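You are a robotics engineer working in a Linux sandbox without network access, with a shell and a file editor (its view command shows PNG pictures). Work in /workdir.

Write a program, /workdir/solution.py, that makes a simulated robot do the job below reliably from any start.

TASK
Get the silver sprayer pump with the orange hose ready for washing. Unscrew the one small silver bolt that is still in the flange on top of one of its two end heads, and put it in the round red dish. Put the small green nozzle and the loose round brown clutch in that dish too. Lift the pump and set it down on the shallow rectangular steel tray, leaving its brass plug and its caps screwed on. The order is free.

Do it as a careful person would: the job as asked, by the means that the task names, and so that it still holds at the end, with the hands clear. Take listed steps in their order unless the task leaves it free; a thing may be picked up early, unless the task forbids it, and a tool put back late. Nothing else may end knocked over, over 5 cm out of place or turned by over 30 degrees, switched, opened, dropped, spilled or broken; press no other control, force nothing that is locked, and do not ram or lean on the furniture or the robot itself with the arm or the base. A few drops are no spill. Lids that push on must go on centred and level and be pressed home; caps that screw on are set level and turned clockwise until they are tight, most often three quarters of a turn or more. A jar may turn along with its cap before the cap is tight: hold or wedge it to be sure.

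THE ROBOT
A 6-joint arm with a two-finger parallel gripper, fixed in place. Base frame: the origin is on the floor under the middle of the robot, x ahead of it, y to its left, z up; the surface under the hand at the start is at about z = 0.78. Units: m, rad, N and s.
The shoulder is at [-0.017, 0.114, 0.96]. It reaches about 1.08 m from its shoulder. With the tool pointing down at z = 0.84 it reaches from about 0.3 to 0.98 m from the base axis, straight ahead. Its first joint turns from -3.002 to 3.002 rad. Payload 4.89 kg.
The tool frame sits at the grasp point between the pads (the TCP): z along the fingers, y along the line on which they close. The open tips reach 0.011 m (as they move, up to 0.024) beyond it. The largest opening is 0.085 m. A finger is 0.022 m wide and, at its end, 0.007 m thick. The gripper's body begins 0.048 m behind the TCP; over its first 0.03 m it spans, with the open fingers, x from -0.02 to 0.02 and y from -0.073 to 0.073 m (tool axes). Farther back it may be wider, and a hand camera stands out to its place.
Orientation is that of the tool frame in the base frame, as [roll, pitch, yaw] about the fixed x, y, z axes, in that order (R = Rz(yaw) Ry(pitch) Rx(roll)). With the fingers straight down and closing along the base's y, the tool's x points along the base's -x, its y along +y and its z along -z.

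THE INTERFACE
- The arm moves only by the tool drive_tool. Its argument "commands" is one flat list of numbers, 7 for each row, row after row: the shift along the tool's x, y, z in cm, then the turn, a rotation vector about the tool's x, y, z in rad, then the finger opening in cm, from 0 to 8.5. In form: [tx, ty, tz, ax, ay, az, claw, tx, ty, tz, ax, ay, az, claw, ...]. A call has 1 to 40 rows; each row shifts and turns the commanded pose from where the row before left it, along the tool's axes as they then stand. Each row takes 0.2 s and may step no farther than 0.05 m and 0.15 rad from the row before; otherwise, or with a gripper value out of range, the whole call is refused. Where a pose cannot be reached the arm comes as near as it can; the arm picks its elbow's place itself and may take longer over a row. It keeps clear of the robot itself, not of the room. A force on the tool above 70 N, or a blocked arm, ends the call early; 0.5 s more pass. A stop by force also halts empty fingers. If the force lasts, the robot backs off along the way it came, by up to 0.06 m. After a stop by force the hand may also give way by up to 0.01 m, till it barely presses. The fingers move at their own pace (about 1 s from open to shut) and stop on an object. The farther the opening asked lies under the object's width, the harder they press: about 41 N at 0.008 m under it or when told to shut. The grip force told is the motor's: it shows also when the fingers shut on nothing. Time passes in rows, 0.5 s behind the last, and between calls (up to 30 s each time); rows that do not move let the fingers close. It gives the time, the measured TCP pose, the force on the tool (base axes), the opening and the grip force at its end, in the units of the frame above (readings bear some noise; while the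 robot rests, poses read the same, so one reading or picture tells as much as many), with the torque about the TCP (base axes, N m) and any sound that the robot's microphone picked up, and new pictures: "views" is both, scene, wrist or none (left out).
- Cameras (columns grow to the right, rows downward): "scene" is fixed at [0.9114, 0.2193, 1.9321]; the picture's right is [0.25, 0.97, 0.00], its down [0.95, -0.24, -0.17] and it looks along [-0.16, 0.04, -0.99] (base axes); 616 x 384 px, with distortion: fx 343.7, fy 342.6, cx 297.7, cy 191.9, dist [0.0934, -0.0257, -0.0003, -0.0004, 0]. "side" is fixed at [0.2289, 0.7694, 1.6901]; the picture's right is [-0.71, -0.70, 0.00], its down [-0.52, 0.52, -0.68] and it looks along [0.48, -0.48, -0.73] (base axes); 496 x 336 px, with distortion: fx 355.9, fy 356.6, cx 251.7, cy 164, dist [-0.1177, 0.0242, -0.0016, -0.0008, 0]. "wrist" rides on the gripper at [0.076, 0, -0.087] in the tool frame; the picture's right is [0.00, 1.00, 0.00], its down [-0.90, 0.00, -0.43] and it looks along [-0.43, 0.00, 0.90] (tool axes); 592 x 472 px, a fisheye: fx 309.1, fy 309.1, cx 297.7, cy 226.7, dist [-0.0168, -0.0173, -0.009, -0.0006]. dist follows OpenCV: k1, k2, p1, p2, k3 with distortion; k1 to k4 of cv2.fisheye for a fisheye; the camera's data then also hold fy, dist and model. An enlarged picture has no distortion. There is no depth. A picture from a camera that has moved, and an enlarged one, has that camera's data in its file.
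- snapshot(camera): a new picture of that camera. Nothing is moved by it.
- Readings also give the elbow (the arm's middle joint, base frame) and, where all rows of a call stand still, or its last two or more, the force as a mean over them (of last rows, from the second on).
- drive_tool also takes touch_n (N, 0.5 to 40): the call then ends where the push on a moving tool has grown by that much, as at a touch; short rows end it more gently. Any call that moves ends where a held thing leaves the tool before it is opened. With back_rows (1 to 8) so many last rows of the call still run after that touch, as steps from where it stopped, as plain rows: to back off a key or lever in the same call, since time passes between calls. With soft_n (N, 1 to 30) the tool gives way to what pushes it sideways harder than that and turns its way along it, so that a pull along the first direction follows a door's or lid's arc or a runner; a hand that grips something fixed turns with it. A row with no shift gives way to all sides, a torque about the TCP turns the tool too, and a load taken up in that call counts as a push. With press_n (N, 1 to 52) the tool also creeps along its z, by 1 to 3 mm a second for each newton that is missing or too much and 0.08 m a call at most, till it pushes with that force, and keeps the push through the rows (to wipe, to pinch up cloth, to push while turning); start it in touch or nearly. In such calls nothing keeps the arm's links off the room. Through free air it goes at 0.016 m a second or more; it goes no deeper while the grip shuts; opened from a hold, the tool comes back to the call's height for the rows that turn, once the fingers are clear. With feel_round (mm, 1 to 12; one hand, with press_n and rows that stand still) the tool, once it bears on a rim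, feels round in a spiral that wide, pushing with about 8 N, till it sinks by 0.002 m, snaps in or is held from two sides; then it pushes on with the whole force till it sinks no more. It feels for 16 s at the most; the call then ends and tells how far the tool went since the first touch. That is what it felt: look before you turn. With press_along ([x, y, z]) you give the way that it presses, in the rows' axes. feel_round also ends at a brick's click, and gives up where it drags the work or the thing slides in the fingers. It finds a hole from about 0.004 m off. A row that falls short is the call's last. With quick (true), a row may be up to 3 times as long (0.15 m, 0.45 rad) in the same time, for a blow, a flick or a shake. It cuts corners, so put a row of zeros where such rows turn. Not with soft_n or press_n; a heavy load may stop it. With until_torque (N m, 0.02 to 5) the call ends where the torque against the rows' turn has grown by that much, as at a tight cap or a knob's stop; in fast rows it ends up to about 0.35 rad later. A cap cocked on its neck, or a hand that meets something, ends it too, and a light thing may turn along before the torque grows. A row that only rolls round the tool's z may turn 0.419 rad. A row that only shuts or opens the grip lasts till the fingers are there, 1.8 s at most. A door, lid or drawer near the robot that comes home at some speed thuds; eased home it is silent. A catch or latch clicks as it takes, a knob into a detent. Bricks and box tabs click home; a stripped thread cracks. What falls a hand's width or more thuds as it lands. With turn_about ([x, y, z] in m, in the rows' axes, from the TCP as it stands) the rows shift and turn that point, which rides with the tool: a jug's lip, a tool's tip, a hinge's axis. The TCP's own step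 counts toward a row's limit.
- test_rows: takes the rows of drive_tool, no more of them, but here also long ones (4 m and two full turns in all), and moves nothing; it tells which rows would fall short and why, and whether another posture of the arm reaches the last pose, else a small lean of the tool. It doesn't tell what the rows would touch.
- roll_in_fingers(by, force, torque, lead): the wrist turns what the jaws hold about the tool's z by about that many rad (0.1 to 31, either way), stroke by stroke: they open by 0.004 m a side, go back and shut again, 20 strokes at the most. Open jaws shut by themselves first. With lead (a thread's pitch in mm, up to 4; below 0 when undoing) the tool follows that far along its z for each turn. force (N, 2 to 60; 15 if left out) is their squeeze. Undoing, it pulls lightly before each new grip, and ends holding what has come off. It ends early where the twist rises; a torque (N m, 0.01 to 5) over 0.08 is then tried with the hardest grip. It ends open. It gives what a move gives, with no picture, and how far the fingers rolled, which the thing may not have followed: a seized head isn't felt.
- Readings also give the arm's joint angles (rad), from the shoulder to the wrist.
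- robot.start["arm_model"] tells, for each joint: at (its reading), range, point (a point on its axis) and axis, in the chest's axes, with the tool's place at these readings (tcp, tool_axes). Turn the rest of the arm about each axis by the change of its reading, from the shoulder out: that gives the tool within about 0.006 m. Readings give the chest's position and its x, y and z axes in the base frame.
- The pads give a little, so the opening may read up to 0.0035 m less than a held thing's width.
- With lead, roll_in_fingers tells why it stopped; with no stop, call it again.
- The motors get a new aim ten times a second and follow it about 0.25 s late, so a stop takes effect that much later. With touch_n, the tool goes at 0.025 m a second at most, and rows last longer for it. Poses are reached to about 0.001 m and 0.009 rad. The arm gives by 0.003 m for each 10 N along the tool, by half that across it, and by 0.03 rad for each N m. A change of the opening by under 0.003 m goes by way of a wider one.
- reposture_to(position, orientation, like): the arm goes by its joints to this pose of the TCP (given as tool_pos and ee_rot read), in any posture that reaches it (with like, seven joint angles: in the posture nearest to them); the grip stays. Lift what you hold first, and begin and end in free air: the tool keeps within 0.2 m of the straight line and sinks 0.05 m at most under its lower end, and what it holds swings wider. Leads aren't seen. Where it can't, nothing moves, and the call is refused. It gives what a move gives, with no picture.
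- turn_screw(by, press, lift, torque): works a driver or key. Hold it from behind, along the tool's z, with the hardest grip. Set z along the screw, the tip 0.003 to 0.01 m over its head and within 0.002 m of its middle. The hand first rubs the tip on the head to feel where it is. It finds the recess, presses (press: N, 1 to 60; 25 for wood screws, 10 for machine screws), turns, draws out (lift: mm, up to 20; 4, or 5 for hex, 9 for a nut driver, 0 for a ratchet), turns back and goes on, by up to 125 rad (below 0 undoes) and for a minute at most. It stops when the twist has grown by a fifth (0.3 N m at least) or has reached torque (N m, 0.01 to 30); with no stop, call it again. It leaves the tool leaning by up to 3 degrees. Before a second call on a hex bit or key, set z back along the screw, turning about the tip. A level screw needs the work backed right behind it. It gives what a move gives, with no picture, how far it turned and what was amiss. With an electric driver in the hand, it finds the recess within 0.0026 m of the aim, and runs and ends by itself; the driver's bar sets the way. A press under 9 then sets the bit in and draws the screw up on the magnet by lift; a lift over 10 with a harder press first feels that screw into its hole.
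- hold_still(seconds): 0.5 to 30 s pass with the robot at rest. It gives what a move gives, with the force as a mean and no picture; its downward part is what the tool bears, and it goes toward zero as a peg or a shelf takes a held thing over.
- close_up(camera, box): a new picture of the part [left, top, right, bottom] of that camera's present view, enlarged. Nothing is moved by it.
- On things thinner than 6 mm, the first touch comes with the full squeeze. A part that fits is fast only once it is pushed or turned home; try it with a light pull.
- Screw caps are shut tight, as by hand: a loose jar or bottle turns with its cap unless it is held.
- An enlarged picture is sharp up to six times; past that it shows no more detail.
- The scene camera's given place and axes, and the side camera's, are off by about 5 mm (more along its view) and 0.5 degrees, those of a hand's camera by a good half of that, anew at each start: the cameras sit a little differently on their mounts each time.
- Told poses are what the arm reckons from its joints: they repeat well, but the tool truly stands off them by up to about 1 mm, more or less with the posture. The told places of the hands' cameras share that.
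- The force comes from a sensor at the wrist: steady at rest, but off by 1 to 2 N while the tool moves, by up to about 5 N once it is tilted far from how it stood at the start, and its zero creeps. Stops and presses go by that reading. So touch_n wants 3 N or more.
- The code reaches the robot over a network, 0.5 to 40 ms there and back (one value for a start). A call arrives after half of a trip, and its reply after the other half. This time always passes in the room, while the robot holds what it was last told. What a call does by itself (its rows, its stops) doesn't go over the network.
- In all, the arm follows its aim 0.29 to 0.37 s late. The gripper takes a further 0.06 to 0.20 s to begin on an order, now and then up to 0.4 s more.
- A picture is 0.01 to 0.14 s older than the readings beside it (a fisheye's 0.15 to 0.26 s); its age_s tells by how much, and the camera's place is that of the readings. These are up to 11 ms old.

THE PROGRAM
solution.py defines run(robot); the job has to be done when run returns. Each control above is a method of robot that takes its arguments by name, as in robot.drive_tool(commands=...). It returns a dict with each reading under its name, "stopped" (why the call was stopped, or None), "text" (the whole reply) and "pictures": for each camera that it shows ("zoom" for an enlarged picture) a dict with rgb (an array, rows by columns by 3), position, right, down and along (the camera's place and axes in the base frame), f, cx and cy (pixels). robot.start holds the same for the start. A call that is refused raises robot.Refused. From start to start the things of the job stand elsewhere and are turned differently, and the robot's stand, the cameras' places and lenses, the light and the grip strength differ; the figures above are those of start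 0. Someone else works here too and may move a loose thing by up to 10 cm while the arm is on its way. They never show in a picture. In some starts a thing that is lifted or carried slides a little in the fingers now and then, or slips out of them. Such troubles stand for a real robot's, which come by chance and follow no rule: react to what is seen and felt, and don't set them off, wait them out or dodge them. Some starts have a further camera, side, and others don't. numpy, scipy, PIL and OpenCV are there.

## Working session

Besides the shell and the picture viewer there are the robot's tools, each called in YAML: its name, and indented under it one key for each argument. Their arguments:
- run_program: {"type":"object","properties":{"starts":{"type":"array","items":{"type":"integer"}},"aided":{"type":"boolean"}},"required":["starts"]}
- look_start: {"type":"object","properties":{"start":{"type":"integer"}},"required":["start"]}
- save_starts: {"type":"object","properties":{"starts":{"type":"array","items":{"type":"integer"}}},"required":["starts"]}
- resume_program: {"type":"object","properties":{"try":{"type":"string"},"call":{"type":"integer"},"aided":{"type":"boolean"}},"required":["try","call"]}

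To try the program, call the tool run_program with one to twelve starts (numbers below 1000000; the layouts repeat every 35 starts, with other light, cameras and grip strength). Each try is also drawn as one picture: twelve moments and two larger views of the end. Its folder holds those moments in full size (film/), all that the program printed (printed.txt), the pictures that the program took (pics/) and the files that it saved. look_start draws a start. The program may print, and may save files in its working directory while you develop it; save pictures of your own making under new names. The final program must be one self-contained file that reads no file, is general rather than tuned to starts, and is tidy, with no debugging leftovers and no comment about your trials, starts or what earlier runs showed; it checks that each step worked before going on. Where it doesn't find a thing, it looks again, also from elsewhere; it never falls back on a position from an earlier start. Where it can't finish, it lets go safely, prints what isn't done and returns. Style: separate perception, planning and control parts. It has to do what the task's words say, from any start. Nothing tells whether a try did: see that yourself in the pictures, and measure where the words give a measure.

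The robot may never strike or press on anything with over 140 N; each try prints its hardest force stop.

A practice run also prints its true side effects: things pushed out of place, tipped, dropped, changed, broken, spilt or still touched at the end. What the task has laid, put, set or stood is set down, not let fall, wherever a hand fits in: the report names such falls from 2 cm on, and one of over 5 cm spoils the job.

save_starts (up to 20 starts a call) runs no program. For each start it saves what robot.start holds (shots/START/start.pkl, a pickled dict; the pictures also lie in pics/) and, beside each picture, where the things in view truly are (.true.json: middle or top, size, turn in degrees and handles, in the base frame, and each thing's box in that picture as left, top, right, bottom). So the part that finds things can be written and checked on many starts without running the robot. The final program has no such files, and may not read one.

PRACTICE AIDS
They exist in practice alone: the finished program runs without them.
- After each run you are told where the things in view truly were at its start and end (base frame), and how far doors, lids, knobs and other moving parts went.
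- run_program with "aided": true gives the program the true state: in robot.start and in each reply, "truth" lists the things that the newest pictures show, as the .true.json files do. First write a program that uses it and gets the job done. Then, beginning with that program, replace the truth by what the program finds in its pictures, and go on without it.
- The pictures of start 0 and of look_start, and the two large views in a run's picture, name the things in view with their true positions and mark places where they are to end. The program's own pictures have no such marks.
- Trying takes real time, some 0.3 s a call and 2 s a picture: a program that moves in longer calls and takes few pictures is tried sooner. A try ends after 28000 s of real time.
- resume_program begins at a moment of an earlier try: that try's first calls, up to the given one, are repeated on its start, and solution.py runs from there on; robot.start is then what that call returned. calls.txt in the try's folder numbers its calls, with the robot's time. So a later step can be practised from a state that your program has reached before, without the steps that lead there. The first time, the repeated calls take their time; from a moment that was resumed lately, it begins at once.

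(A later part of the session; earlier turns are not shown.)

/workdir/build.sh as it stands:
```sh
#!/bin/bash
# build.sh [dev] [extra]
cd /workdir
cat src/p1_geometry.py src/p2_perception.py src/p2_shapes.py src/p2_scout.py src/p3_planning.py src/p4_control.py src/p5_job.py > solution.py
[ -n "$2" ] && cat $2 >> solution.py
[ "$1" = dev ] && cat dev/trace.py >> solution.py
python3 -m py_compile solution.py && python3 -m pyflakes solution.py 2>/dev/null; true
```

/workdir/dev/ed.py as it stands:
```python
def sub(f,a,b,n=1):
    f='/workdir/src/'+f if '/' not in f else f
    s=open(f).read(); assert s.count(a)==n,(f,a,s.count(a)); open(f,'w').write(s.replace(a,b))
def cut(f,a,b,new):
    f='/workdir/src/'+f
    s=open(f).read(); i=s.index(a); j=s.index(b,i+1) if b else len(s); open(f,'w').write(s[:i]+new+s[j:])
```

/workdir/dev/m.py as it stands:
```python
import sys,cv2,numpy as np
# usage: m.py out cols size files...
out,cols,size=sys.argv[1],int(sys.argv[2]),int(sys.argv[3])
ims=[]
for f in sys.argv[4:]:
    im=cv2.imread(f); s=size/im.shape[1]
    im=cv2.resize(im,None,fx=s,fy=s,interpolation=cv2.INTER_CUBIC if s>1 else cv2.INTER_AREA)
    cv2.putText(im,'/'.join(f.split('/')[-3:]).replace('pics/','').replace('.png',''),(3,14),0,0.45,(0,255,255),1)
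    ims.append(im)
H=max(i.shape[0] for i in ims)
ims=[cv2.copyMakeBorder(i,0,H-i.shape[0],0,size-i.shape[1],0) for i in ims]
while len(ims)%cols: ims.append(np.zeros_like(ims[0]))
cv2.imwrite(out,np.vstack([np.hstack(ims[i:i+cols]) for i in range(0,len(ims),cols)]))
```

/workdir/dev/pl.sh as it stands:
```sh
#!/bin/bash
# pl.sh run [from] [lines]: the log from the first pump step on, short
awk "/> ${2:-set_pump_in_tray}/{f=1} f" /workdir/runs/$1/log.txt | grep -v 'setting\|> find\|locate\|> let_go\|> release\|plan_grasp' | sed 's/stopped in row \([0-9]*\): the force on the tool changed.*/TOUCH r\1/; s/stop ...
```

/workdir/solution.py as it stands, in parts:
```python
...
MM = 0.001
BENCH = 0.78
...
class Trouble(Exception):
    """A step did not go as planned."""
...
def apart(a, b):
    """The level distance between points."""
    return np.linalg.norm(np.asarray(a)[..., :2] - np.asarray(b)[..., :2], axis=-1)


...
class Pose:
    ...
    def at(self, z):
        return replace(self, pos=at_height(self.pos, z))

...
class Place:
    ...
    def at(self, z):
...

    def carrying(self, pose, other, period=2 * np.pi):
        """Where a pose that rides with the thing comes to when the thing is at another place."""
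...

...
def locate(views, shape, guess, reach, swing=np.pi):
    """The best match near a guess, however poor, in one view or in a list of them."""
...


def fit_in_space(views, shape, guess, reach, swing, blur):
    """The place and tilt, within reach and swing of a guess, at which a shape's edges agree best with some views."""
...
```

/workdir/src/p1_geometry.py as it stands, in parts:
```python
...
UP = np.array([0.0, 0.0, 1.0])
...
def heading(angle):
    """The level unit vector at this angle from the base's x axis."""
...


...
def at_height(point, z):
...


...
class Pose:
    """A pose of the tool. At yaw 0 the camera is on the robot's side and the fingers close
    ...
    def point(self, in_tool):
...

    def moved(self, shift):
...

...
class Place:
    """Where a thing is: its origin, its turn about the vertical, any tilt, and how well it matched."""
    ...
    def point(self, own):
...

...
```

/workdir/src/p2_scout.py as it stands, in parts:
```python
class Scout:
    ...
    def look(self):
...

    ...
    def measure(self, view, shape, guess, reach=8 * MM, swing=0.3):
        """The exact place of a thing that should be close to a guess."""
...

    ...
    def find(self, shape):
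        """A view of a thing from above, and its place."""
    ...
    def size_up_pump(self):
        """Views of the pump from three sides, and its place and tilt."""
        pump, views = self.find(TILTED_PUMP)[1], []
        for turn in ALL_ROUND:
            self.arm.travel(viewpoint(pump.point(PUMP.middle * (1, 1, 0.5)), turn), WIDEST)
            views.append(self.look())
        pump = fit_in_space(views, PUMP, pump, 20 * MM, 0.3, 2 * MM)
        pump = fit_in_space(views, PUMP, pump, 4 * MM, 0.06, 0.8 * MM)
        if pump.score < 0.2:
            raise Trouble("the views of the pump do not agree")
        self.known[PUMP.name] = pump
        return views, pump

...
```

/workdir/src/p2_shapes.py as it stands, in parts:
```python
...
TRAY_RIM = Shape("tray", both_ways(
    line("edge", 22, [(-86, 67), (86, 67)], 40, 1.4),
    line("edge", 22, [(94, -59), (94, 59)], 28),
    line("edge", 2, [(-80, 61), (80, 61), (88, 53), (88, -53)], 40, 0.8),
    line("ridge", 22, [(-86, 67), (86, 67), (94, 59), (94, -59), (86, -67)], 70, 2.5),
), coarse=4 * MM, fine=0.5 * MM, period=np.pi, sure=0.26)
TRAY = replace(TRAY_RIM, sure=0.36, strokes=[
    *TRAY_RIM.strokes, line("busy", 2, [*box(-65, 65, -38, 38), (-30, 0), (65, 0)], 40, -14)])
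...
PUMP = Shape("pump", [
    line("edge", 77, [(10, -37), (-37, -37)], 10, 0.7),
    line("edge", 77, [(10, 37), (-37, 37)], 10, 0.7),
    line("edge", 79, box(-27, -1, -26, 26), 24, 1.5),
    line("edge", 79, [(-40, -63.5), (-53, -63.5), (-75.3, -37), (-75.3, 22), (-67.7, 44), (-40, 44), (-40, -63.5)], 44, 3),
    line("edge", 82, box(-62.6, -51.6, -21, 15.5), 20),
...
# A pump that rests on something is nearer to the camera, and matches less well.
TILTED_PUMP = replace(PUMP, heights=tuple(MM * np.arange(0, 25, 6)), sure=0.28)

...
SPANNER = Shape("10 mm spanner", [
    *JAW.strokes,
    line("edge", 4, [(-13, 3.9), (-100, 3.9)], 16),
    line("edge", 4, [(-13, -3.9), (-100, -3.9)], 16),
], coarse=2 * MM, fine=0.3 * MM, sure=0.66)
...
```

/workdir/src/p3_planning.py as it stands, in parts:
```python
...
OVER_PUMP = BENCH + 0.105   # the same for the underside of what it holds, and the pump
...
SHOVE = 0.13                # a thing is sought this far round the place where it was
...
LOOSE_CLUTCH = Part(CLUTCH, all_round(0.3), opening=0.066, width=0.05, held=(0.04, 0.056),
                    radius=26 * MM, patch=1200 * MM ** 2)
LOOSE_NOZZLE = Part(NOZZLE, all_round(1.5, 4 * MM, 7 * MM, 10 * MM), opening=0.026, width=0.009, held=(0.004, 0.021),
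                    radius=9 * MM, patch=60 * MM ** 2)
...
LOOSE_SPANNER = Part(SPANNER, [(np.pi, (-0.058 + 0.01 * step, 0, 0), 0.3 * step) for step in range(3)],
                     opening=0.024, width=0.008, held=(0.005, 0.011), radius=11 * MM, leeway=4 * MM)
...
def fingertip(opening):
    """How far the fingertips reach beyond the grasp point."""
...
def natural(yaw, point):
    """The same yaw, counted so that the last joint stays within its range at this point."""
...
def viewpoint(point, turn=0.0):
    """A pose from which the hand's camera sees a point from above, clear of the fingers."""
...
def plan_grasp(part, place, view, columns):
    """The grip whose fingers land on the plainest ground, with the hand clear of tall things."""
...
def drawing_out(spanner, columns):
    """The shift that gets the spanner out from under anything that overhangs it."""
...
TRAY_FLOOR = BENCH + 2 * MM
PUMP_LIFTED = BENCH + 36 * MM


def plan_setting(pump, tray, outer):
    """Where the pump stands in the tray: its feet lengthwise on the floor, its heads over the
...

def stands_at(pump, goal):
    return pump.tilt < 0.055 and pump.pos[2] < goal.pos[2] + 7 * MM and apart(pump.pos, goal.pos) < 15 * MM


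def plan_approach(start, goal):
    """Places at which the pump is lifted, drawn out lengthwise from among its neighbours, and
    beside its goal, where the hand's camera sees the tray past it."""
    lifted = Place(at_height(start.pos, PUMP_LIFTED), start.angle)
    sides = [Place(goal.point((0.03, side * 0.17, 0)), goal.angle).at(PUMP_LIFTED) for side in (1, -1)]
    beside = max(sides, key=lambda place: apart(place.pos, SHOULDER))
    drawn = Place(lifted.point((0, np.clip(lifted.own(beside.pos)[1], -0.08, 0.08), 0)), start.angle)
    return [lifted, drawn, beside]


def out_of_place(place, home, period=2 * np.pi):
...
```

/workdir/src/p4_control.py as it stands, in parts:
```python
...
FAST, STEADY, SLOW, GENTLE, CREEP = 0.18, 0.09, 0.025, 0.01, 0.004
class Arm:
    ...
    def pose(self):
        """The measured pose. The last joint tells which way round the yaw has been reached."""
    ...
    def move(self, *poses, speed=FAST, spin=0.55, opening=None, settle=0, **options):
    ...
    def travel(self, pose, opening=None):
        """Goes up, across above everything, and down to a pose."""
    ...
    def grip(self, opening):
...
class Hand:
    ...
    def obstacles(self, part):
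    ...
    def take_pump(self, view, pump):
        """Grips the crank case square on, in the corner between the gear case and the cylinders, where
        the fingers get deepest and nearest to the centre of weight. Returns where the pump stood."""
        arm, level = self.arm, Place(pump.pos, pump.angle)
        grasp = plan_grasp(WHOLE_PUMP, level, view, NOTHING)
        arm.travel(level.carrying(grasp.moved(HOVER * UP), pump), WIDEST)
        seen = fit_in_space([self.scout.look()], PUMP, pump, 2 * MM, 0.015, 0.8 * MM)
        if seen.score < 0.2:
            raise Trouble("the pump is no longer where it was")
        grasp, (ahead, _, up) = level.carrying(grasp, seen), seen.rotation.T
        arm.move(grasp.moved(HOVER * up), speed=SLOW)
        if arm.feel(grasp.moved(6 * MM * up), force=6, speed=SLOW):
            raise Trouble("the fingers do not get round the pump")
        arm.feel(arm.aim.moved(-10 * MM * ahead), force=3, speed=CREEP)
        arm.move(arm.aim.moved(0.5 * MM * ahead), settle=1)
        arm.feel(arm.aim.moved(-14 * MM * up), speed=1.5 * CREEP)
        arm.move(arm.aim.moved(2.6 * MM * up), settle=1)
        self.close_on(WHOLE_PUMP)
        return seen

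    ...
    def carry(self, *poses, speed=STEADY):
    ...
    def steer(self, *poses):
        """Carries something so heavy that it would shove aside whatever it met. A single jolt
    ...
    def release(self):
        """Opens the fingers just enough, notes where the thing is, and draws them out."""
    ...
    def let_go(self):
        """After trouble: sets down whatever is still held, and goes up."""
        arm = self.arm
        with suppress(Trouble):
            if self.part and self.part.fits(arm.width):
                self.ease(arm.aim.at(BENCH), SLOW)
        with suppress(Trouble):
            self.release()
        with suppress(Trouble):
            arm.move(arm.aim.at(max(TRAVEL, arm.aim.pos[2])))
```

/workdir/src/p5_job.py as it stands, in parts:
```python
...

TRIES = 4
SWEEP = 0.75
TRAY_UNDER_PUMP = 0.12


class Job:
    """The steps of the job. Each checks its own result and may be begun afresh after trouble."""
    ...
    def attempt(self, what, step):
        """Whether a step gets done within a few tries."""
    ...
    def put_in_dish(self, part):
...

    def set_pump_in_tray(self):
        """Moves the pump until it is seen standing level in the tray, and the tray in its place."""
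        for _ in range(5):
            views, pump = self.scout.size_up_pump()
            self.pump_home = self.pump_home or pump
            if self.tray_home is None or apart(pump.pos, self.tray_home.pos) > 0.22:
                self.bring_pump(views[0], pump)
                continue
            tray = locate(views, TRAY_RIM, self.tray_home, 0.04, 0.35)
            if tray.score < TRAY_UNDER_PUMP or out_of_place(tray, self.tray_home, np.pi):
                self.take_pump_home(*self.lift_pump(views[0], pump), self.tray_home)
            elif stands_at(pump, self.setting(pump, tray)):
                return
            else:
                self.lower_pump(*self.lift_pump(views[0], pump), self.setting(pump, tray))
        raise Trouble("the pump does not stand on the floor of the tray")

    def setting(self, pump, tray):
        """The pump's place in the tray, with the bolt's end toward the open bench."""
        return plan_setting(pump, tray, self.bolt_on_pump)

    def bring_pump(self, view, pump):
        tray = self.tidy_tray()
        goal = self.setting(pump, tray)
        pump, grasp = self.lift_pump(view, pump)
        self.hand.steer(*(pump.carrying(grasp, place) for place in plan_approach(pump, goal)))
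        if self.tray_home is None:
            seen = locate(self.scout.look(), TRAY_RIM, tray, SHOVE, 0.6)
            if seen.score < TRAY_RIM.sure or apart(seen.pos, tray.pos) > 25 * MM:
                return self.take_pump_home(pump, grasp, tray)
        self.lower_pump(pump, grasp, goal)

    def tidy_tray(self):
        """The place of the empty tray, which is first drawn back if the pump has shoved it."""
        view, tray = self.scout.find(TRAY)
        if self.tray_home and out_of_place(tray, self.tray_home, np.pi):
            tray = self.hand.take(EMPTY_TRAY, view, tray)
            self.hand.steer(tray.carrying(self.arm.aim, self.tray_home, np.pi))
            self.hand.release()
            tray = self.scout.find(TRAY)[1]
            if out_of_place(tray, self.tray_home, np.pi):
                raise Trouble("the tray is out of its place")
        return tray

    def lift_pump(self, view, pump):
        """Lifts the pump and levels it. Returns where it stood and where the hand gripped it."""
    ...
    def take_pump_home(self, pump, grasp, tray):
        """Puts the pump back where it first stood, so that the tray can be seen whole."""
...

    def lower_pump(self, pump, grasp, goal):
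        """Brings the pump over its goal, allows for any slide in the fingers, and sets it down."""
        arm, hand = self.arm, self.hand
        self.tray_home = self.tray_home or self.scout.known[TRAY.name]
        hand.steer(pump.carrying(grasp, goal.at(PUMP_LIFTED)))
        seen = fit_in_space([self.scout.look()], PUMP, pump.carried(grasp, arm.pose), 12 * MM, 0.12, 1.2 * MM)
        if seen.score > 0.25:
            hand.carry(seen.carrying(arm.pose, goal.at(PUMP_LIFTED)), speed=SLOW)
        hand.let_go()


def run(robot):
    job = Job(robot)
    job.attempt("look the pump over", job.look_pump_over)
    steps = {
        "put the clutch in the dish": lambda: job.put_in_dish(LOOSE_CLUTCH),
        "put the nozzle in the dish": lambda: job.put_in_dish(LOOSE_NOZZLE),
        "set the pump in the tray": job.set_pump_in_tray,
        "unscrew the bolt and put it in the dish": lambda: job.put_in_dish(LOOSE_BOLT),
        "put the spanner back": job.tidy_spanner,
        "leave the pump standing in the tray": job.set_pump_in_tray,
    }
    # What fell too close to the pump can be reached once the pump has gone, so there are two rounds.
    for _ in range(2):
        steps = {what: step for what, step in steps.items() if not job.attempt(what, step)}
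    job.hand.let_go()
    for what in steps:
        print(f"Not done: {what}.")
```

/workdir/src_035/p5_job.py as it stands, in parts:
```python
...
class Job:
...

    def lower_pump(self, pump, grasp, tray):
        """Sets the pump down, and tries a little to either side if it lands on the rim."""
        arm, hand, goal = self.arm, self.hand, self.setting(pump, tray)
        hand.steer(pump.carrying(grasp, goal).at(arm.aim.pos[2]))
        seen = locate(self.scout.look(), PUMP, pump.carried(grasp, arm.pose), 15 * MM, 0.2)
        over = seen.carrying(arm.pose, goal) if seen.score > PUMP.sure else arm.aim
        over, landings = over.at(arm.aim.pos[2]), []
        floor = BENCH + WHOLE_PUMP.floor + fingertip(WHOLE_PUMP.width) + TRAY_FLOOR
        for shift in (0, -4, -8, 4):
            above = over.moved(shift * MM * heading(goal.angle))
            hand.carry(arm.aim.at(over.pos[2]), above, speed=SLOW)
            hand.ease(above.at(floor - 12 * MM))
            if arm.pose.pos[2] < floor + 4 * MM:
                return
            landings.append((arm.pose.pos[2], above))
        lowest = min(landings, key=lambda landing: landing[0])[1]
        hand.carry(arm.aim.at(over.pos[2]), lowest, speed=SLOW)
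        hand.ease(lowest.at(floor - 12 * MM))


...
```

```bash
cd /workdir && cat > /tmp/e4.py <<'EOF'
exec(open('/workdir/dev/ed.py').read())
sub('p2_scout.py','''        pump = fit_in_space(views, PUMP, pump, 20 * MM, 0.3, 2 * MM)
        pump = fit_in_space(views, PUMP, pump, 4 * MM, 0.06, 0.8 * MM)
        if pump.score < 0.2:
            raise''','''        pump = fit_in_space(views, PUMP, pump, 20 * MM, 0.3, 2 * MM)
        if pump.score < TILTED_PUMP.sure:
            del self.known[PUMP.name]
            raise''')
sub('p2_shapes.py','np.arange(0, 25, 6)), sure=0.28)','np.arange(0, 25, 6)), sure=0.2)')
sub('p4_control.py','if seen.score < 0.2:','if seen.score < TILTED_PUMP.sure:')
sub('p3_planning.py','PUMP_LIFTED = BENCH + 36 * MM\n','PUMP_LIFTED = BENCH + 42 * MM\nLEVEL = 0.05\n')
cut('p3_planning.py','def stands_at','def plan_approach','''def stands_in_tray(pump, goal):
    """This close to its goal, the pump can be level and low only with all its feet inside the rim."""
    return (pump.tilt < LEVEL and pump.pos[2] < goal.pos[2] + 7 * MM
            and apart(pump.pos, goal.pos) < 0.038 and abs(pump.angle - goal.angle) < 0.35)


''')
sub('p5_job.py','TRAY_UNDER_PUMP = 0.12\n','')
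sub('p5_job.py','TRIES = 4','TRIES = 6')
cut('p5_job.py','    def set_pump_in_tray','    def tidy_tray','''    def set_pump_in_tray(self):
        """Moves the pump until it is seen standing level in the tray."""
        righted = False
        for count in range(TRIES):
            views, pump = self.scout.size_up_pump()
            self.pump_home = self.pump_home or pump
            if self.tray_home is None or apart(pump.pos, self.tray_home.pos) > 0.22:
                righted = self.bring_pump(views[0], pump, wary=count == 0)
            elif stands_in_tray(pump, self.setting(pump, self.tray_home)):
                return
            else:
                righted = self.right_pump(views, pump, righted)
        raise Trouble("the pump does not stand on the floor of the tray")

    def setting(self, pump, tray):
        """The pump's place in the tray, with the bolt's end toward the open bench."""
        return plan_setting(pump, tray, self.bolt_on_pump)

    def bring_pump(self, view, pump, wary):
        """Carries the pump to the tray. When wary, it turns back unless the tray is seen to be still there."""
        tray = self.tidy_tray()
        pump, grasp = self.lift_pump(view, pump)
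        self.hand.steer(*(pump.carrying(grasp, place) for place in plan_approach(pump, self.setting(pump, tray))))
        seen = locate(self.scout.look(), TRAY_RIM, tray, SHOVE, 0.6)
        if wary and (seen.score < TRAY_RIM.sure or apart(seen.pos, tray.pos) > 25 * MM):
            self.take_pump_home(pump, grasp, tray)
        else:
            self.lower_pump(pump, grasp, tray)

    def right_pump(self, views, pump, tried_before):
        """Moves a pump that stands beside the tray or on its rim. Where it hides the rim that it rests
        on, the tray is taken to be unmoved for one try. Returns whether the pump went into the tray."""
        tray = self.scout.known[TRAY.name]
        seen = locate(views, TRAY_RIM, tray, SHOVE, 0.6)
        if seen.score >= TRAY_RIM.sure:
            tray, usable = seen, not out_of_place(seen, self.tray_home, np.pi)
        else:
            usable = pump.tilt > LEVEL and not tried_before
        (self.lower_pump if usable else self.take_pump_home)(*self.lift_pump(views[0], pump), tray)
        return usable

''')
cut('p5_job.py','    def lower_pump','def run(robot)','''    def lower_pump(self, pump, grasp, tray):
        self.tray_home = self.tray_home or tray
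        self.hand.steer(pump.carrying(grasp, self.setting(pump, tray).at(PUMP_LIFTED)))
        self.hand.let_go()


''')
sub('p5_job.py','''                righted = self.bring_pump(views[0], pump, wary=count == 0)
''','''                self.bring_pump(views[0], pump, wary=count == 0)
                righted = False
''')
sub('p4_control.py','"""After trouble: sets down whatever is still held, and goes up."""','"""Sets down whatever is still held, and goes up."""')
EOF
python3 /tmp/e4.py; ./build.sh; grep -c . solution.py; python3 dev/m.py v/a.png 4 400 $(for n in $(awk '/> lift_spanner/{f=1} f' runs/035_start47/log.txt | grep -o 'locate V[0-9]*' | cut -c9- | uniq | head -8); do printf "runs/035_start47/V%03d.jpg " $n; done); dev/pl.sh 035_start47 loosen_with_spanner 40
```

```text
1254
 247.7 > loosen_with_spanner P(447.2 267.2 780.0 a89.9 s0.47) P(568.3 287.6 780.0 a89.9 s0.27) 0.8856
 247.7 > lift_spanner 
 247.7 candidates V 10 mm spanner -> [] 
 247.7 . #134 rows 8 -> [ 599.2 299.5 1119.9] F[ 0.1 -0.1 -0.3] Mz 0.00 w50.0 
 250.3 candidates V55 10 mm spanner -> [P(724.5 267.4 780.0 a-91.0 s0.55) P(694.7 598.3 780.0 a50.1 s0.55)] (2.7s)
 250.3 . #136 rows 8 -> [ 738.7 315.4 1000.2] F[-0.2 -0.4 -0.2] Mz 0.00 w50.0 
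 255.4 find -> [V56 P(726.1 267.7 780.0 a-92.1 s0.82)] 
 255.4 > take 10 mm spanner V56 P(726.1 267.7 780.0 a-92.1 s0.82)
 255.4 . #139 rows 16 -> [728.3 325.8 865. ] F[-0.2 -0.2 -0.4] Mz 0.01 w24.0 
 261.2 . #142 rows 1 -> [729.3 324.5 863.9] F[-0.3 0. -0.3] Mz 0.01 w24.0 
 263.0 . #143 rows 11 touch -> [728.8 324.9 810.7] F[ 0.4 -0.4 0.4] Mz 0.01 w24.0 
 265.9 . #144 rows 9 touch -> [729.2 324.7 803.7] F[-0.2 -0.1 0.1] Mz 0.01 w24.0 TOUCH r9
 268.5 . #145 rows 2 -> [729.4 324.8 804.9] F[ 0.1 -0.3 0. ] Mz 0.00 w24.0 
 269.5 . #146 rows 3 -> [729.4 324.8 804.9] F[-0.4 -0.2 0.3] Mz 0.00 w8.3 
 271.4 take -> P(726.9 266.9 780.0 a-92.2 s0.76) 
 271.4 . #147 rows 4 -> [729.3 324.9 808.7] F[-0.2 0. -0.1] Mz 0.00 w8.3 
 272.9 . #148 rows 8 -> [729.4 324.8 910. ] F[-0.2 -0.6 -1.3] Mz 0.00 w8.3 
 275.2 > spanner_in_hand P(726.9 266.9 780.0 a-92.2 s0.76) T(729.1 324.8 804.5 y87.8 l0.0)
 275.2 spanner_in_hand -> [P(727.1 266.6 885.5 a-92.2 s0.52) T(729.4 324.8 910.0 y87.8 l0.1)] 
 275.2 lift_spanner -> [P(727.1 266.6 885.5 a-92.2 s0.52) T(729.4 324.8 910.0 y87.8 l0.1)] 
 275.2 > pull_spanner P(727.1 266.6 885.5 a-92.2 s0.52) T(729.4 324.8 910.0 y87.8 l0.1) [568.3 287.6 882.2] -3.144
 275.2 . #151 rows 18 -> [646.4 287.7 882.3] F[ 0.2 -0.1 -0.7] Mz 0.00 w8.3 
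 279.6 . #152 rows 5 press,press -> [642. 288.2 882. ] F[ 0.5 0.1 -0.2] Mz 0.01 w8.3 
 281.3 . #153 rows 5 press,press -> [638.3 287.4 882.2] F[-0.2 -0.2 -0.5] Mz 0.00 w8.3 
 283.0 . #154 rows 5 press,press -> [638. 286.3 882.8] F[ 2.5 2.9 -0.4] Mz -0.21 w8.3 
 284.6 . #155 rows 5 press,press -> [636.8 287.9 881.6] F[-0.5 -0.2 -0.8] Mz 0.00 w8.3 
 286.3 . #156 rows 5 press,press -> [632.8 286.8 882. ] F[ 2. 3.1 -0.3] Mz -0.20 w8.3 
 288.0 . #157 rows 5 press,press -> [630.9 287.9 881.9] F[ 0.4 -0.8 -0.6] Mz 0.03 w8.3 
 289.7 . #158 rows 5 press,press -> [627.4 287.1 881.7] F[ 1.8 2.2 -0.7] Mz -0.13 w8.3 
 291.4 . #159 rows 18 -> [613.1 325.7 882.7] F[ 2.6 1. -0.7] Mz 0.05 w8.3 
 295.7 . #160 rows 7 -> [632.1 340.7 882.6] F[-0.5 -0.4 -0.6] Mz -0.01 w8.3 
 297.8 > spanner_in_hand P(727.1 266.6 885.5 a-92.2 s0.52) T(729.4 324.8 910.0 y87.8 l0.1)
 297.8 spanner_in_hand -> [P(588.1 303.3 858.1 a-140.0 s0.68) T(632.1 340.7 882.6 y40.0 l0.0)] 
 297.8 > lay_spanner_back P(588.1 303.3 858.1 a-140.0 s0.68) T(632.1 340.7 882.6 y40.0 l0.0)
 297.8 . #165 rows 18 -> [727.5 324.5 809.8] F[-0.4 0.1 -0.8] Mz 0.00 w8.3 
 302.3 . #166 rows 1 touch -> [727.5 324.6 809.9] F[-0.2 0.1 -0.6] Mz 0.01 w8.3 
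 303.2 . #167 rows 9 touch -> [727.5 324.6 805. ] F[-0.2 -0.9 -0.4] Mz 0.01 w8.3 TOUCH r9
 305.7 . #168 rows 3 -> [727.5 324.6 805. ] F[-0.5 -0.4 -0.6] Mz 0.01 w16.3 
 306.9 . #169 rows 6 -> [727.3 324.5 834.5] F[-0.4 0.1 -0.9] Mz -0.01 w16.3 
 308.8 > memorise [568.3 287.6 780. ] [956.4 31.6 780. ]
```

View /workdir/v/a.png

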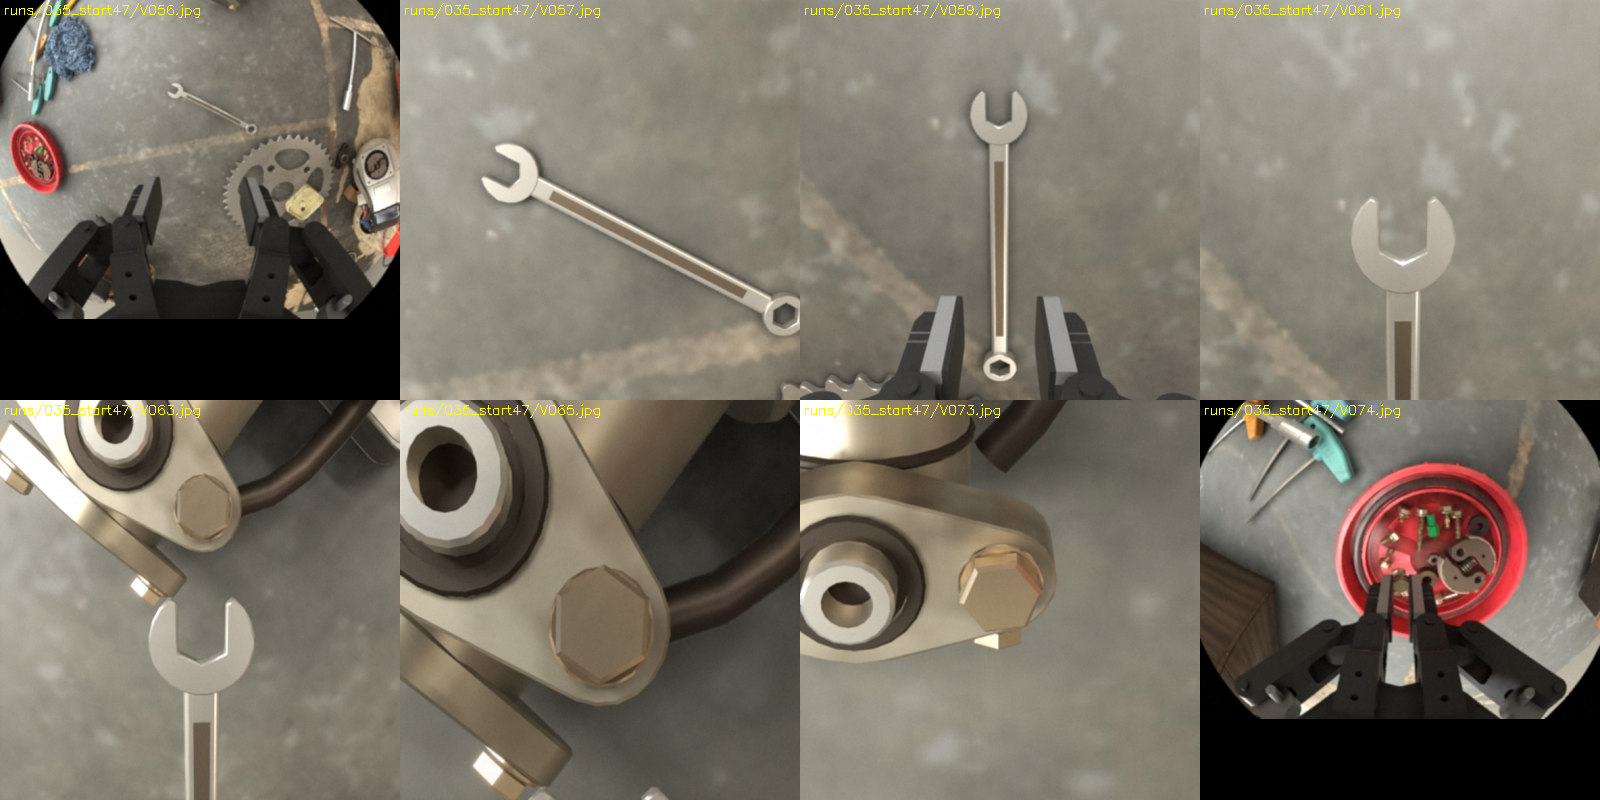

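```bash
cd /workdir && awk '/> lift_spanner/{f=1} f' runs/035_start54/log.txt | grep -E 'LEFT|left the|spanner|^ *[0-9.]+ *!' | cut -c1-150 | head -24
```

```text
 271.3     > lift_spanner 
 271.3      > find  10 mm spanner
 271.3       candidates V 10 mm spanner -> [] 
 273.8       candidates V61 10 mm spanner -> [P(724.1 267.1 780.0 a-91.0 s0.69) P(694.4 596.5 780.0 a46.9 s0.59) P(531.2 150.5 780.0 a-166.4 s0.50)] (
 279.4       locate V62 10 mm spanner P(724.1 267.1 780.0 a-91.0 s0.69) 0.13 -> P(726.4 266.8 780.0 a-92.0 s0.82) 
 279.4       locate V63 10 mm spanner P(726.4 266.8 780.0 a-92.0 s0.82) 0.008 0.3 -> P(726.3 267.9 780.0 a-92.1 s0.86) 
 279.4      > take  10 mm spanner V62 P(726.3 267.9 780.0 a-92.1 s0.86)
 279.4       plan_grasp 10 mm spanner P(726.3 267.9 780.0 a-92.1 s0.86) V62 arr -> T(728.4 325.9 804.4 y87.9 l0.0) 
 285.0       locate V65 10 mm spanner P(726.3 267.9 780.0 a-92.1 s0.86) 0.008 0.3 -> P(726.8 267.4 780.0 a-92.1 s0.71) 
 298.2      > spanner_in_hand  P(726.8 267.4 780.0 a-92.1 s0.71) T(728.9 325.4 804.4 y87.9 l0.0)
 298.2      spanner_in_hand -> [P(726.1 266.1 884.8 a-91.8 s0.61) T(728.5 325.7 909.2 y88.2 l0.1)] 
 298.2     lift_spanner -> [P(726.1 266.1 884.8 a-91.8 s0.61) T(728.5 325.7 909.2 y88.2 l0.1)] 
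 298.2     > pull_spanner  P(726.1 266.1 884.8 a-91.8 s0.61) T(728.5 325.7 909.2 y88.2 l0.1) [570.9 288.4 882.6] -3.085
 298.2      . #169 rows 18  -> [662.8 298.7 909.8] F[ 0.2 -0.2  0.4] Mz 0.01 w0.0 stopped in row 14: the held thing left the tool; the commanded pose 
 301.5     ! pull_spanner Slipped('what the fingers held has slipped out')
 301.5    ! loosen_with_spanner Slipped('what the fingers held has slipped out')
 301.5   ! take_bolt_out Slipped('what the fingers held has slipped out')
 301.5  ! fetch Slipped('what the fingers held has slipped out')
 301.5 ! put_in_dish Slipped('what the fingers held has slipped out')
 365.7    > loosen_with_spanner  P(449.5 268.9 780.0 a89.5 s0.51) P(570.8 288.4 780.0 a89.5 s0.35) 0.8857
 365.7     > lift_spanner 
 365.7      > find  10 mm spanner
 368.4       locate V85 10 mm spanner P(662.8 298.7 780.0 a0.0 s0.00) 0.13 -> P(540.0 179.3 780.0 a103.0 s0.41) 
 372.0       locate V86 10 mm spanner P(540.0 179.3 780.0 a103.0 s0.41) 0.13 -> P(556.9 248.6 780.0 a-12.7 s0.43) 
```

```bash
cd /workdir && python3 dev/m.py v/a.png 2 800 runs/035_start54/V085.jpg runs/035_start54/V086.jpg; grep -l "10 mm spanner" runs/03[0-4]*/log.txt | while read f; do n=$(grep -c '! \(lift_spanner\|pull_spanner\|lay_spanner_back\)' $f); echo $f $n; done
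```

```text
runs/031_start13/log.txt 0
runs/031_start28/log.txt 4
runs/034_start13/log.txt 0
runs/034_start28/log.txt 0
runs/034_start9/log.txt 0
```

View /workdir/v/a.png

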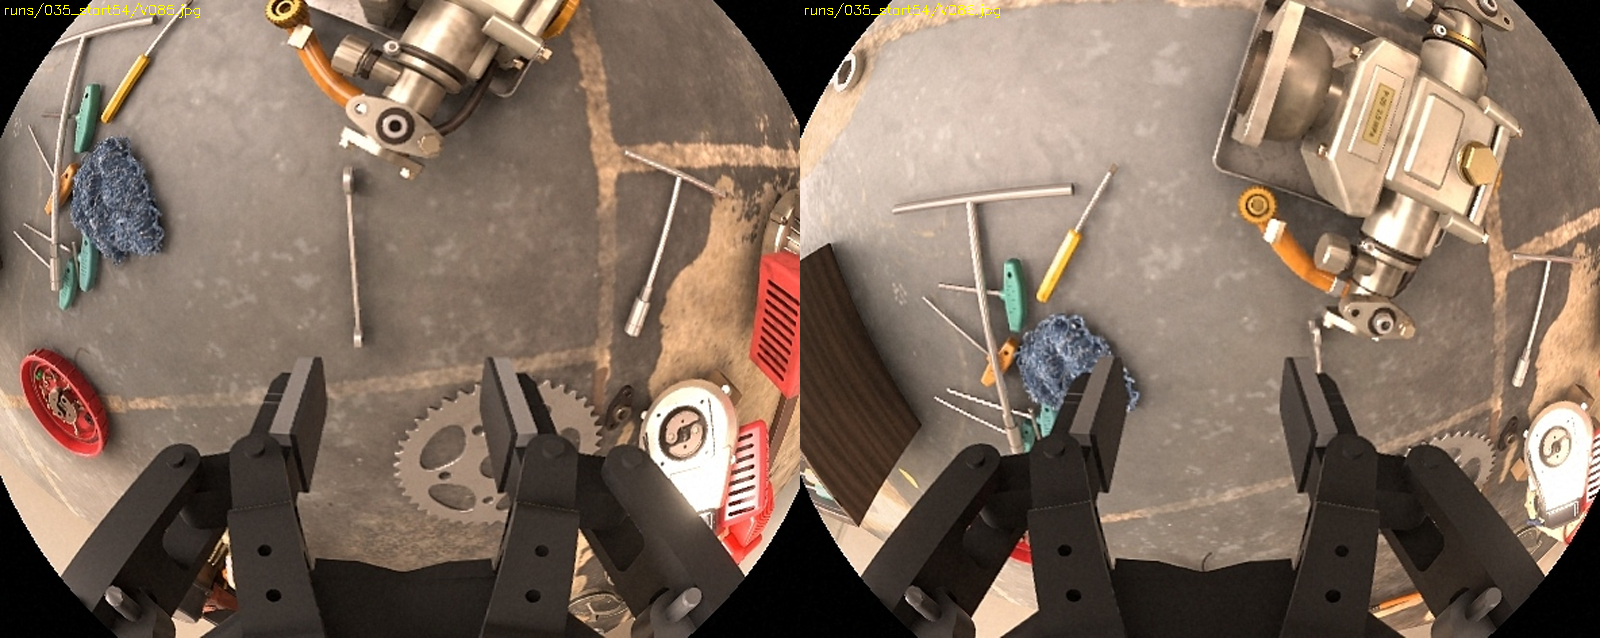

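```bash
cd /workdir && cat > dev/x6.py <<'EOF'


def run(robot):
    job = Job(robot); arm, scout, hand = job.arm, job.scout, job.hand
    job.attempt("look", job.look_pump_over)
    job.attempt("clutch", lambda: job.put_in_dish(LOOSE_CLUTCH))
    job.attempt("nozzle", lambda: job.put_in_dish(LOOSE_NOZZLE))
    job.attempt("pump", job.set_pump_in_tray)
    home = scout.find(SPANNER)[1]
    def truth():
        arm.travel(viewpoint(home.point(SPANNER.middle) - (0.03, 0, 0)), 0.024)
        t = [t for t in robot.snapshot(camera="wrist")["truth"] if t["name"] == "10 mm spanner"]
        return t[0] if t else None
    note = ""
    for k in range(26):
        t = truth(); scout.look()
        if note or t is None: print(k, note, t and (t["centre"], t["yaw"], t["tilt"]), "V%d" % (len(_VIEWS) - 1))
        note = ""
        if t is None: break
        c = at_height(t["centre"], BENCH)
        try:
            if 40 < t["tilt"] < 140:
                a = natural(np.radians(t["yaw"]), c); side = heading(a + np.pi / 2)
                p = Pose(c - 0.02 * side + (fingertip(0) + 9 * MM) * UP, a)
                arm.travel(p.moved(0.03 * UP), 0.0); arm.move(p, speed=SLOW, settle=1)
                arm.move(p.moved(0.022 * side), speed=SLOW, settle=1); note = "nudged"
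                continue
            view = scout.look()
            place = locate(view, SPANNER, Place(c), 0.08)
            place = scout.measure(view, SPANNER, place)
            grasp = plan_grasp(LOOSE_SPANNER, place, view, hand.obstacles(LOOSE_SPANNER))
            arm.travel(grasp.moved(0.015 * UP), 0.024); arm.move(grasp.moved(0.5 * MM * UP), speed=SLOW, settle=1); arm.grip(0.0)
            hand.part = LOOSE_SPANNER
            light = k % 2
            if light: arm.grip(arm.width - 2 * MM)
            mode = "%s %.0fN" % ("light" if light else "hard", arm.reading["finger_force"])
            t0 = arm.reading["t"]; note = ""
            try:
                clear = grasp.moved(4 * MM * UP + drawing_out(place, hand.obstacles(LOOSE_SPANNER)))
                hand.carry(grasp.moved(4 * MM * UP), speed=GENTLE)
                hand.carry(clear, clear.at(OVER_PUMP + fingertip(0)))
                back = place.carrying(grasp, home); back = replace(back, yaw=natural(back.yaw, back.pos))
                hand.carry(replace(back.moved((-0.05, -0.035, 0)), yaw=back.yaw - 1.5).at(OVER_PUMP + fingertip(0)))
                hand.carry(back.at(OVER_PUMP + fingertip(0)), back.moved(5 * MM * UP))
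                hand.carry(back.moved(0.5 * MM * UP), speed=GENTLE)
                hand.release(); print(k, mode, "ok")
            except Slipped:
                note = "%s SLIP after %.0f s at %s from tilt %s:" % (mode, arm.reading["t"] - t0, np.round(arm.pose.pos * 1000), t["tilt"])
                hand.let_go()
        except Trouble as e:
            print(k, e); hand.let_go()
EOF
./build.sh dev dev/x6.py
```

```text
(no output)
```

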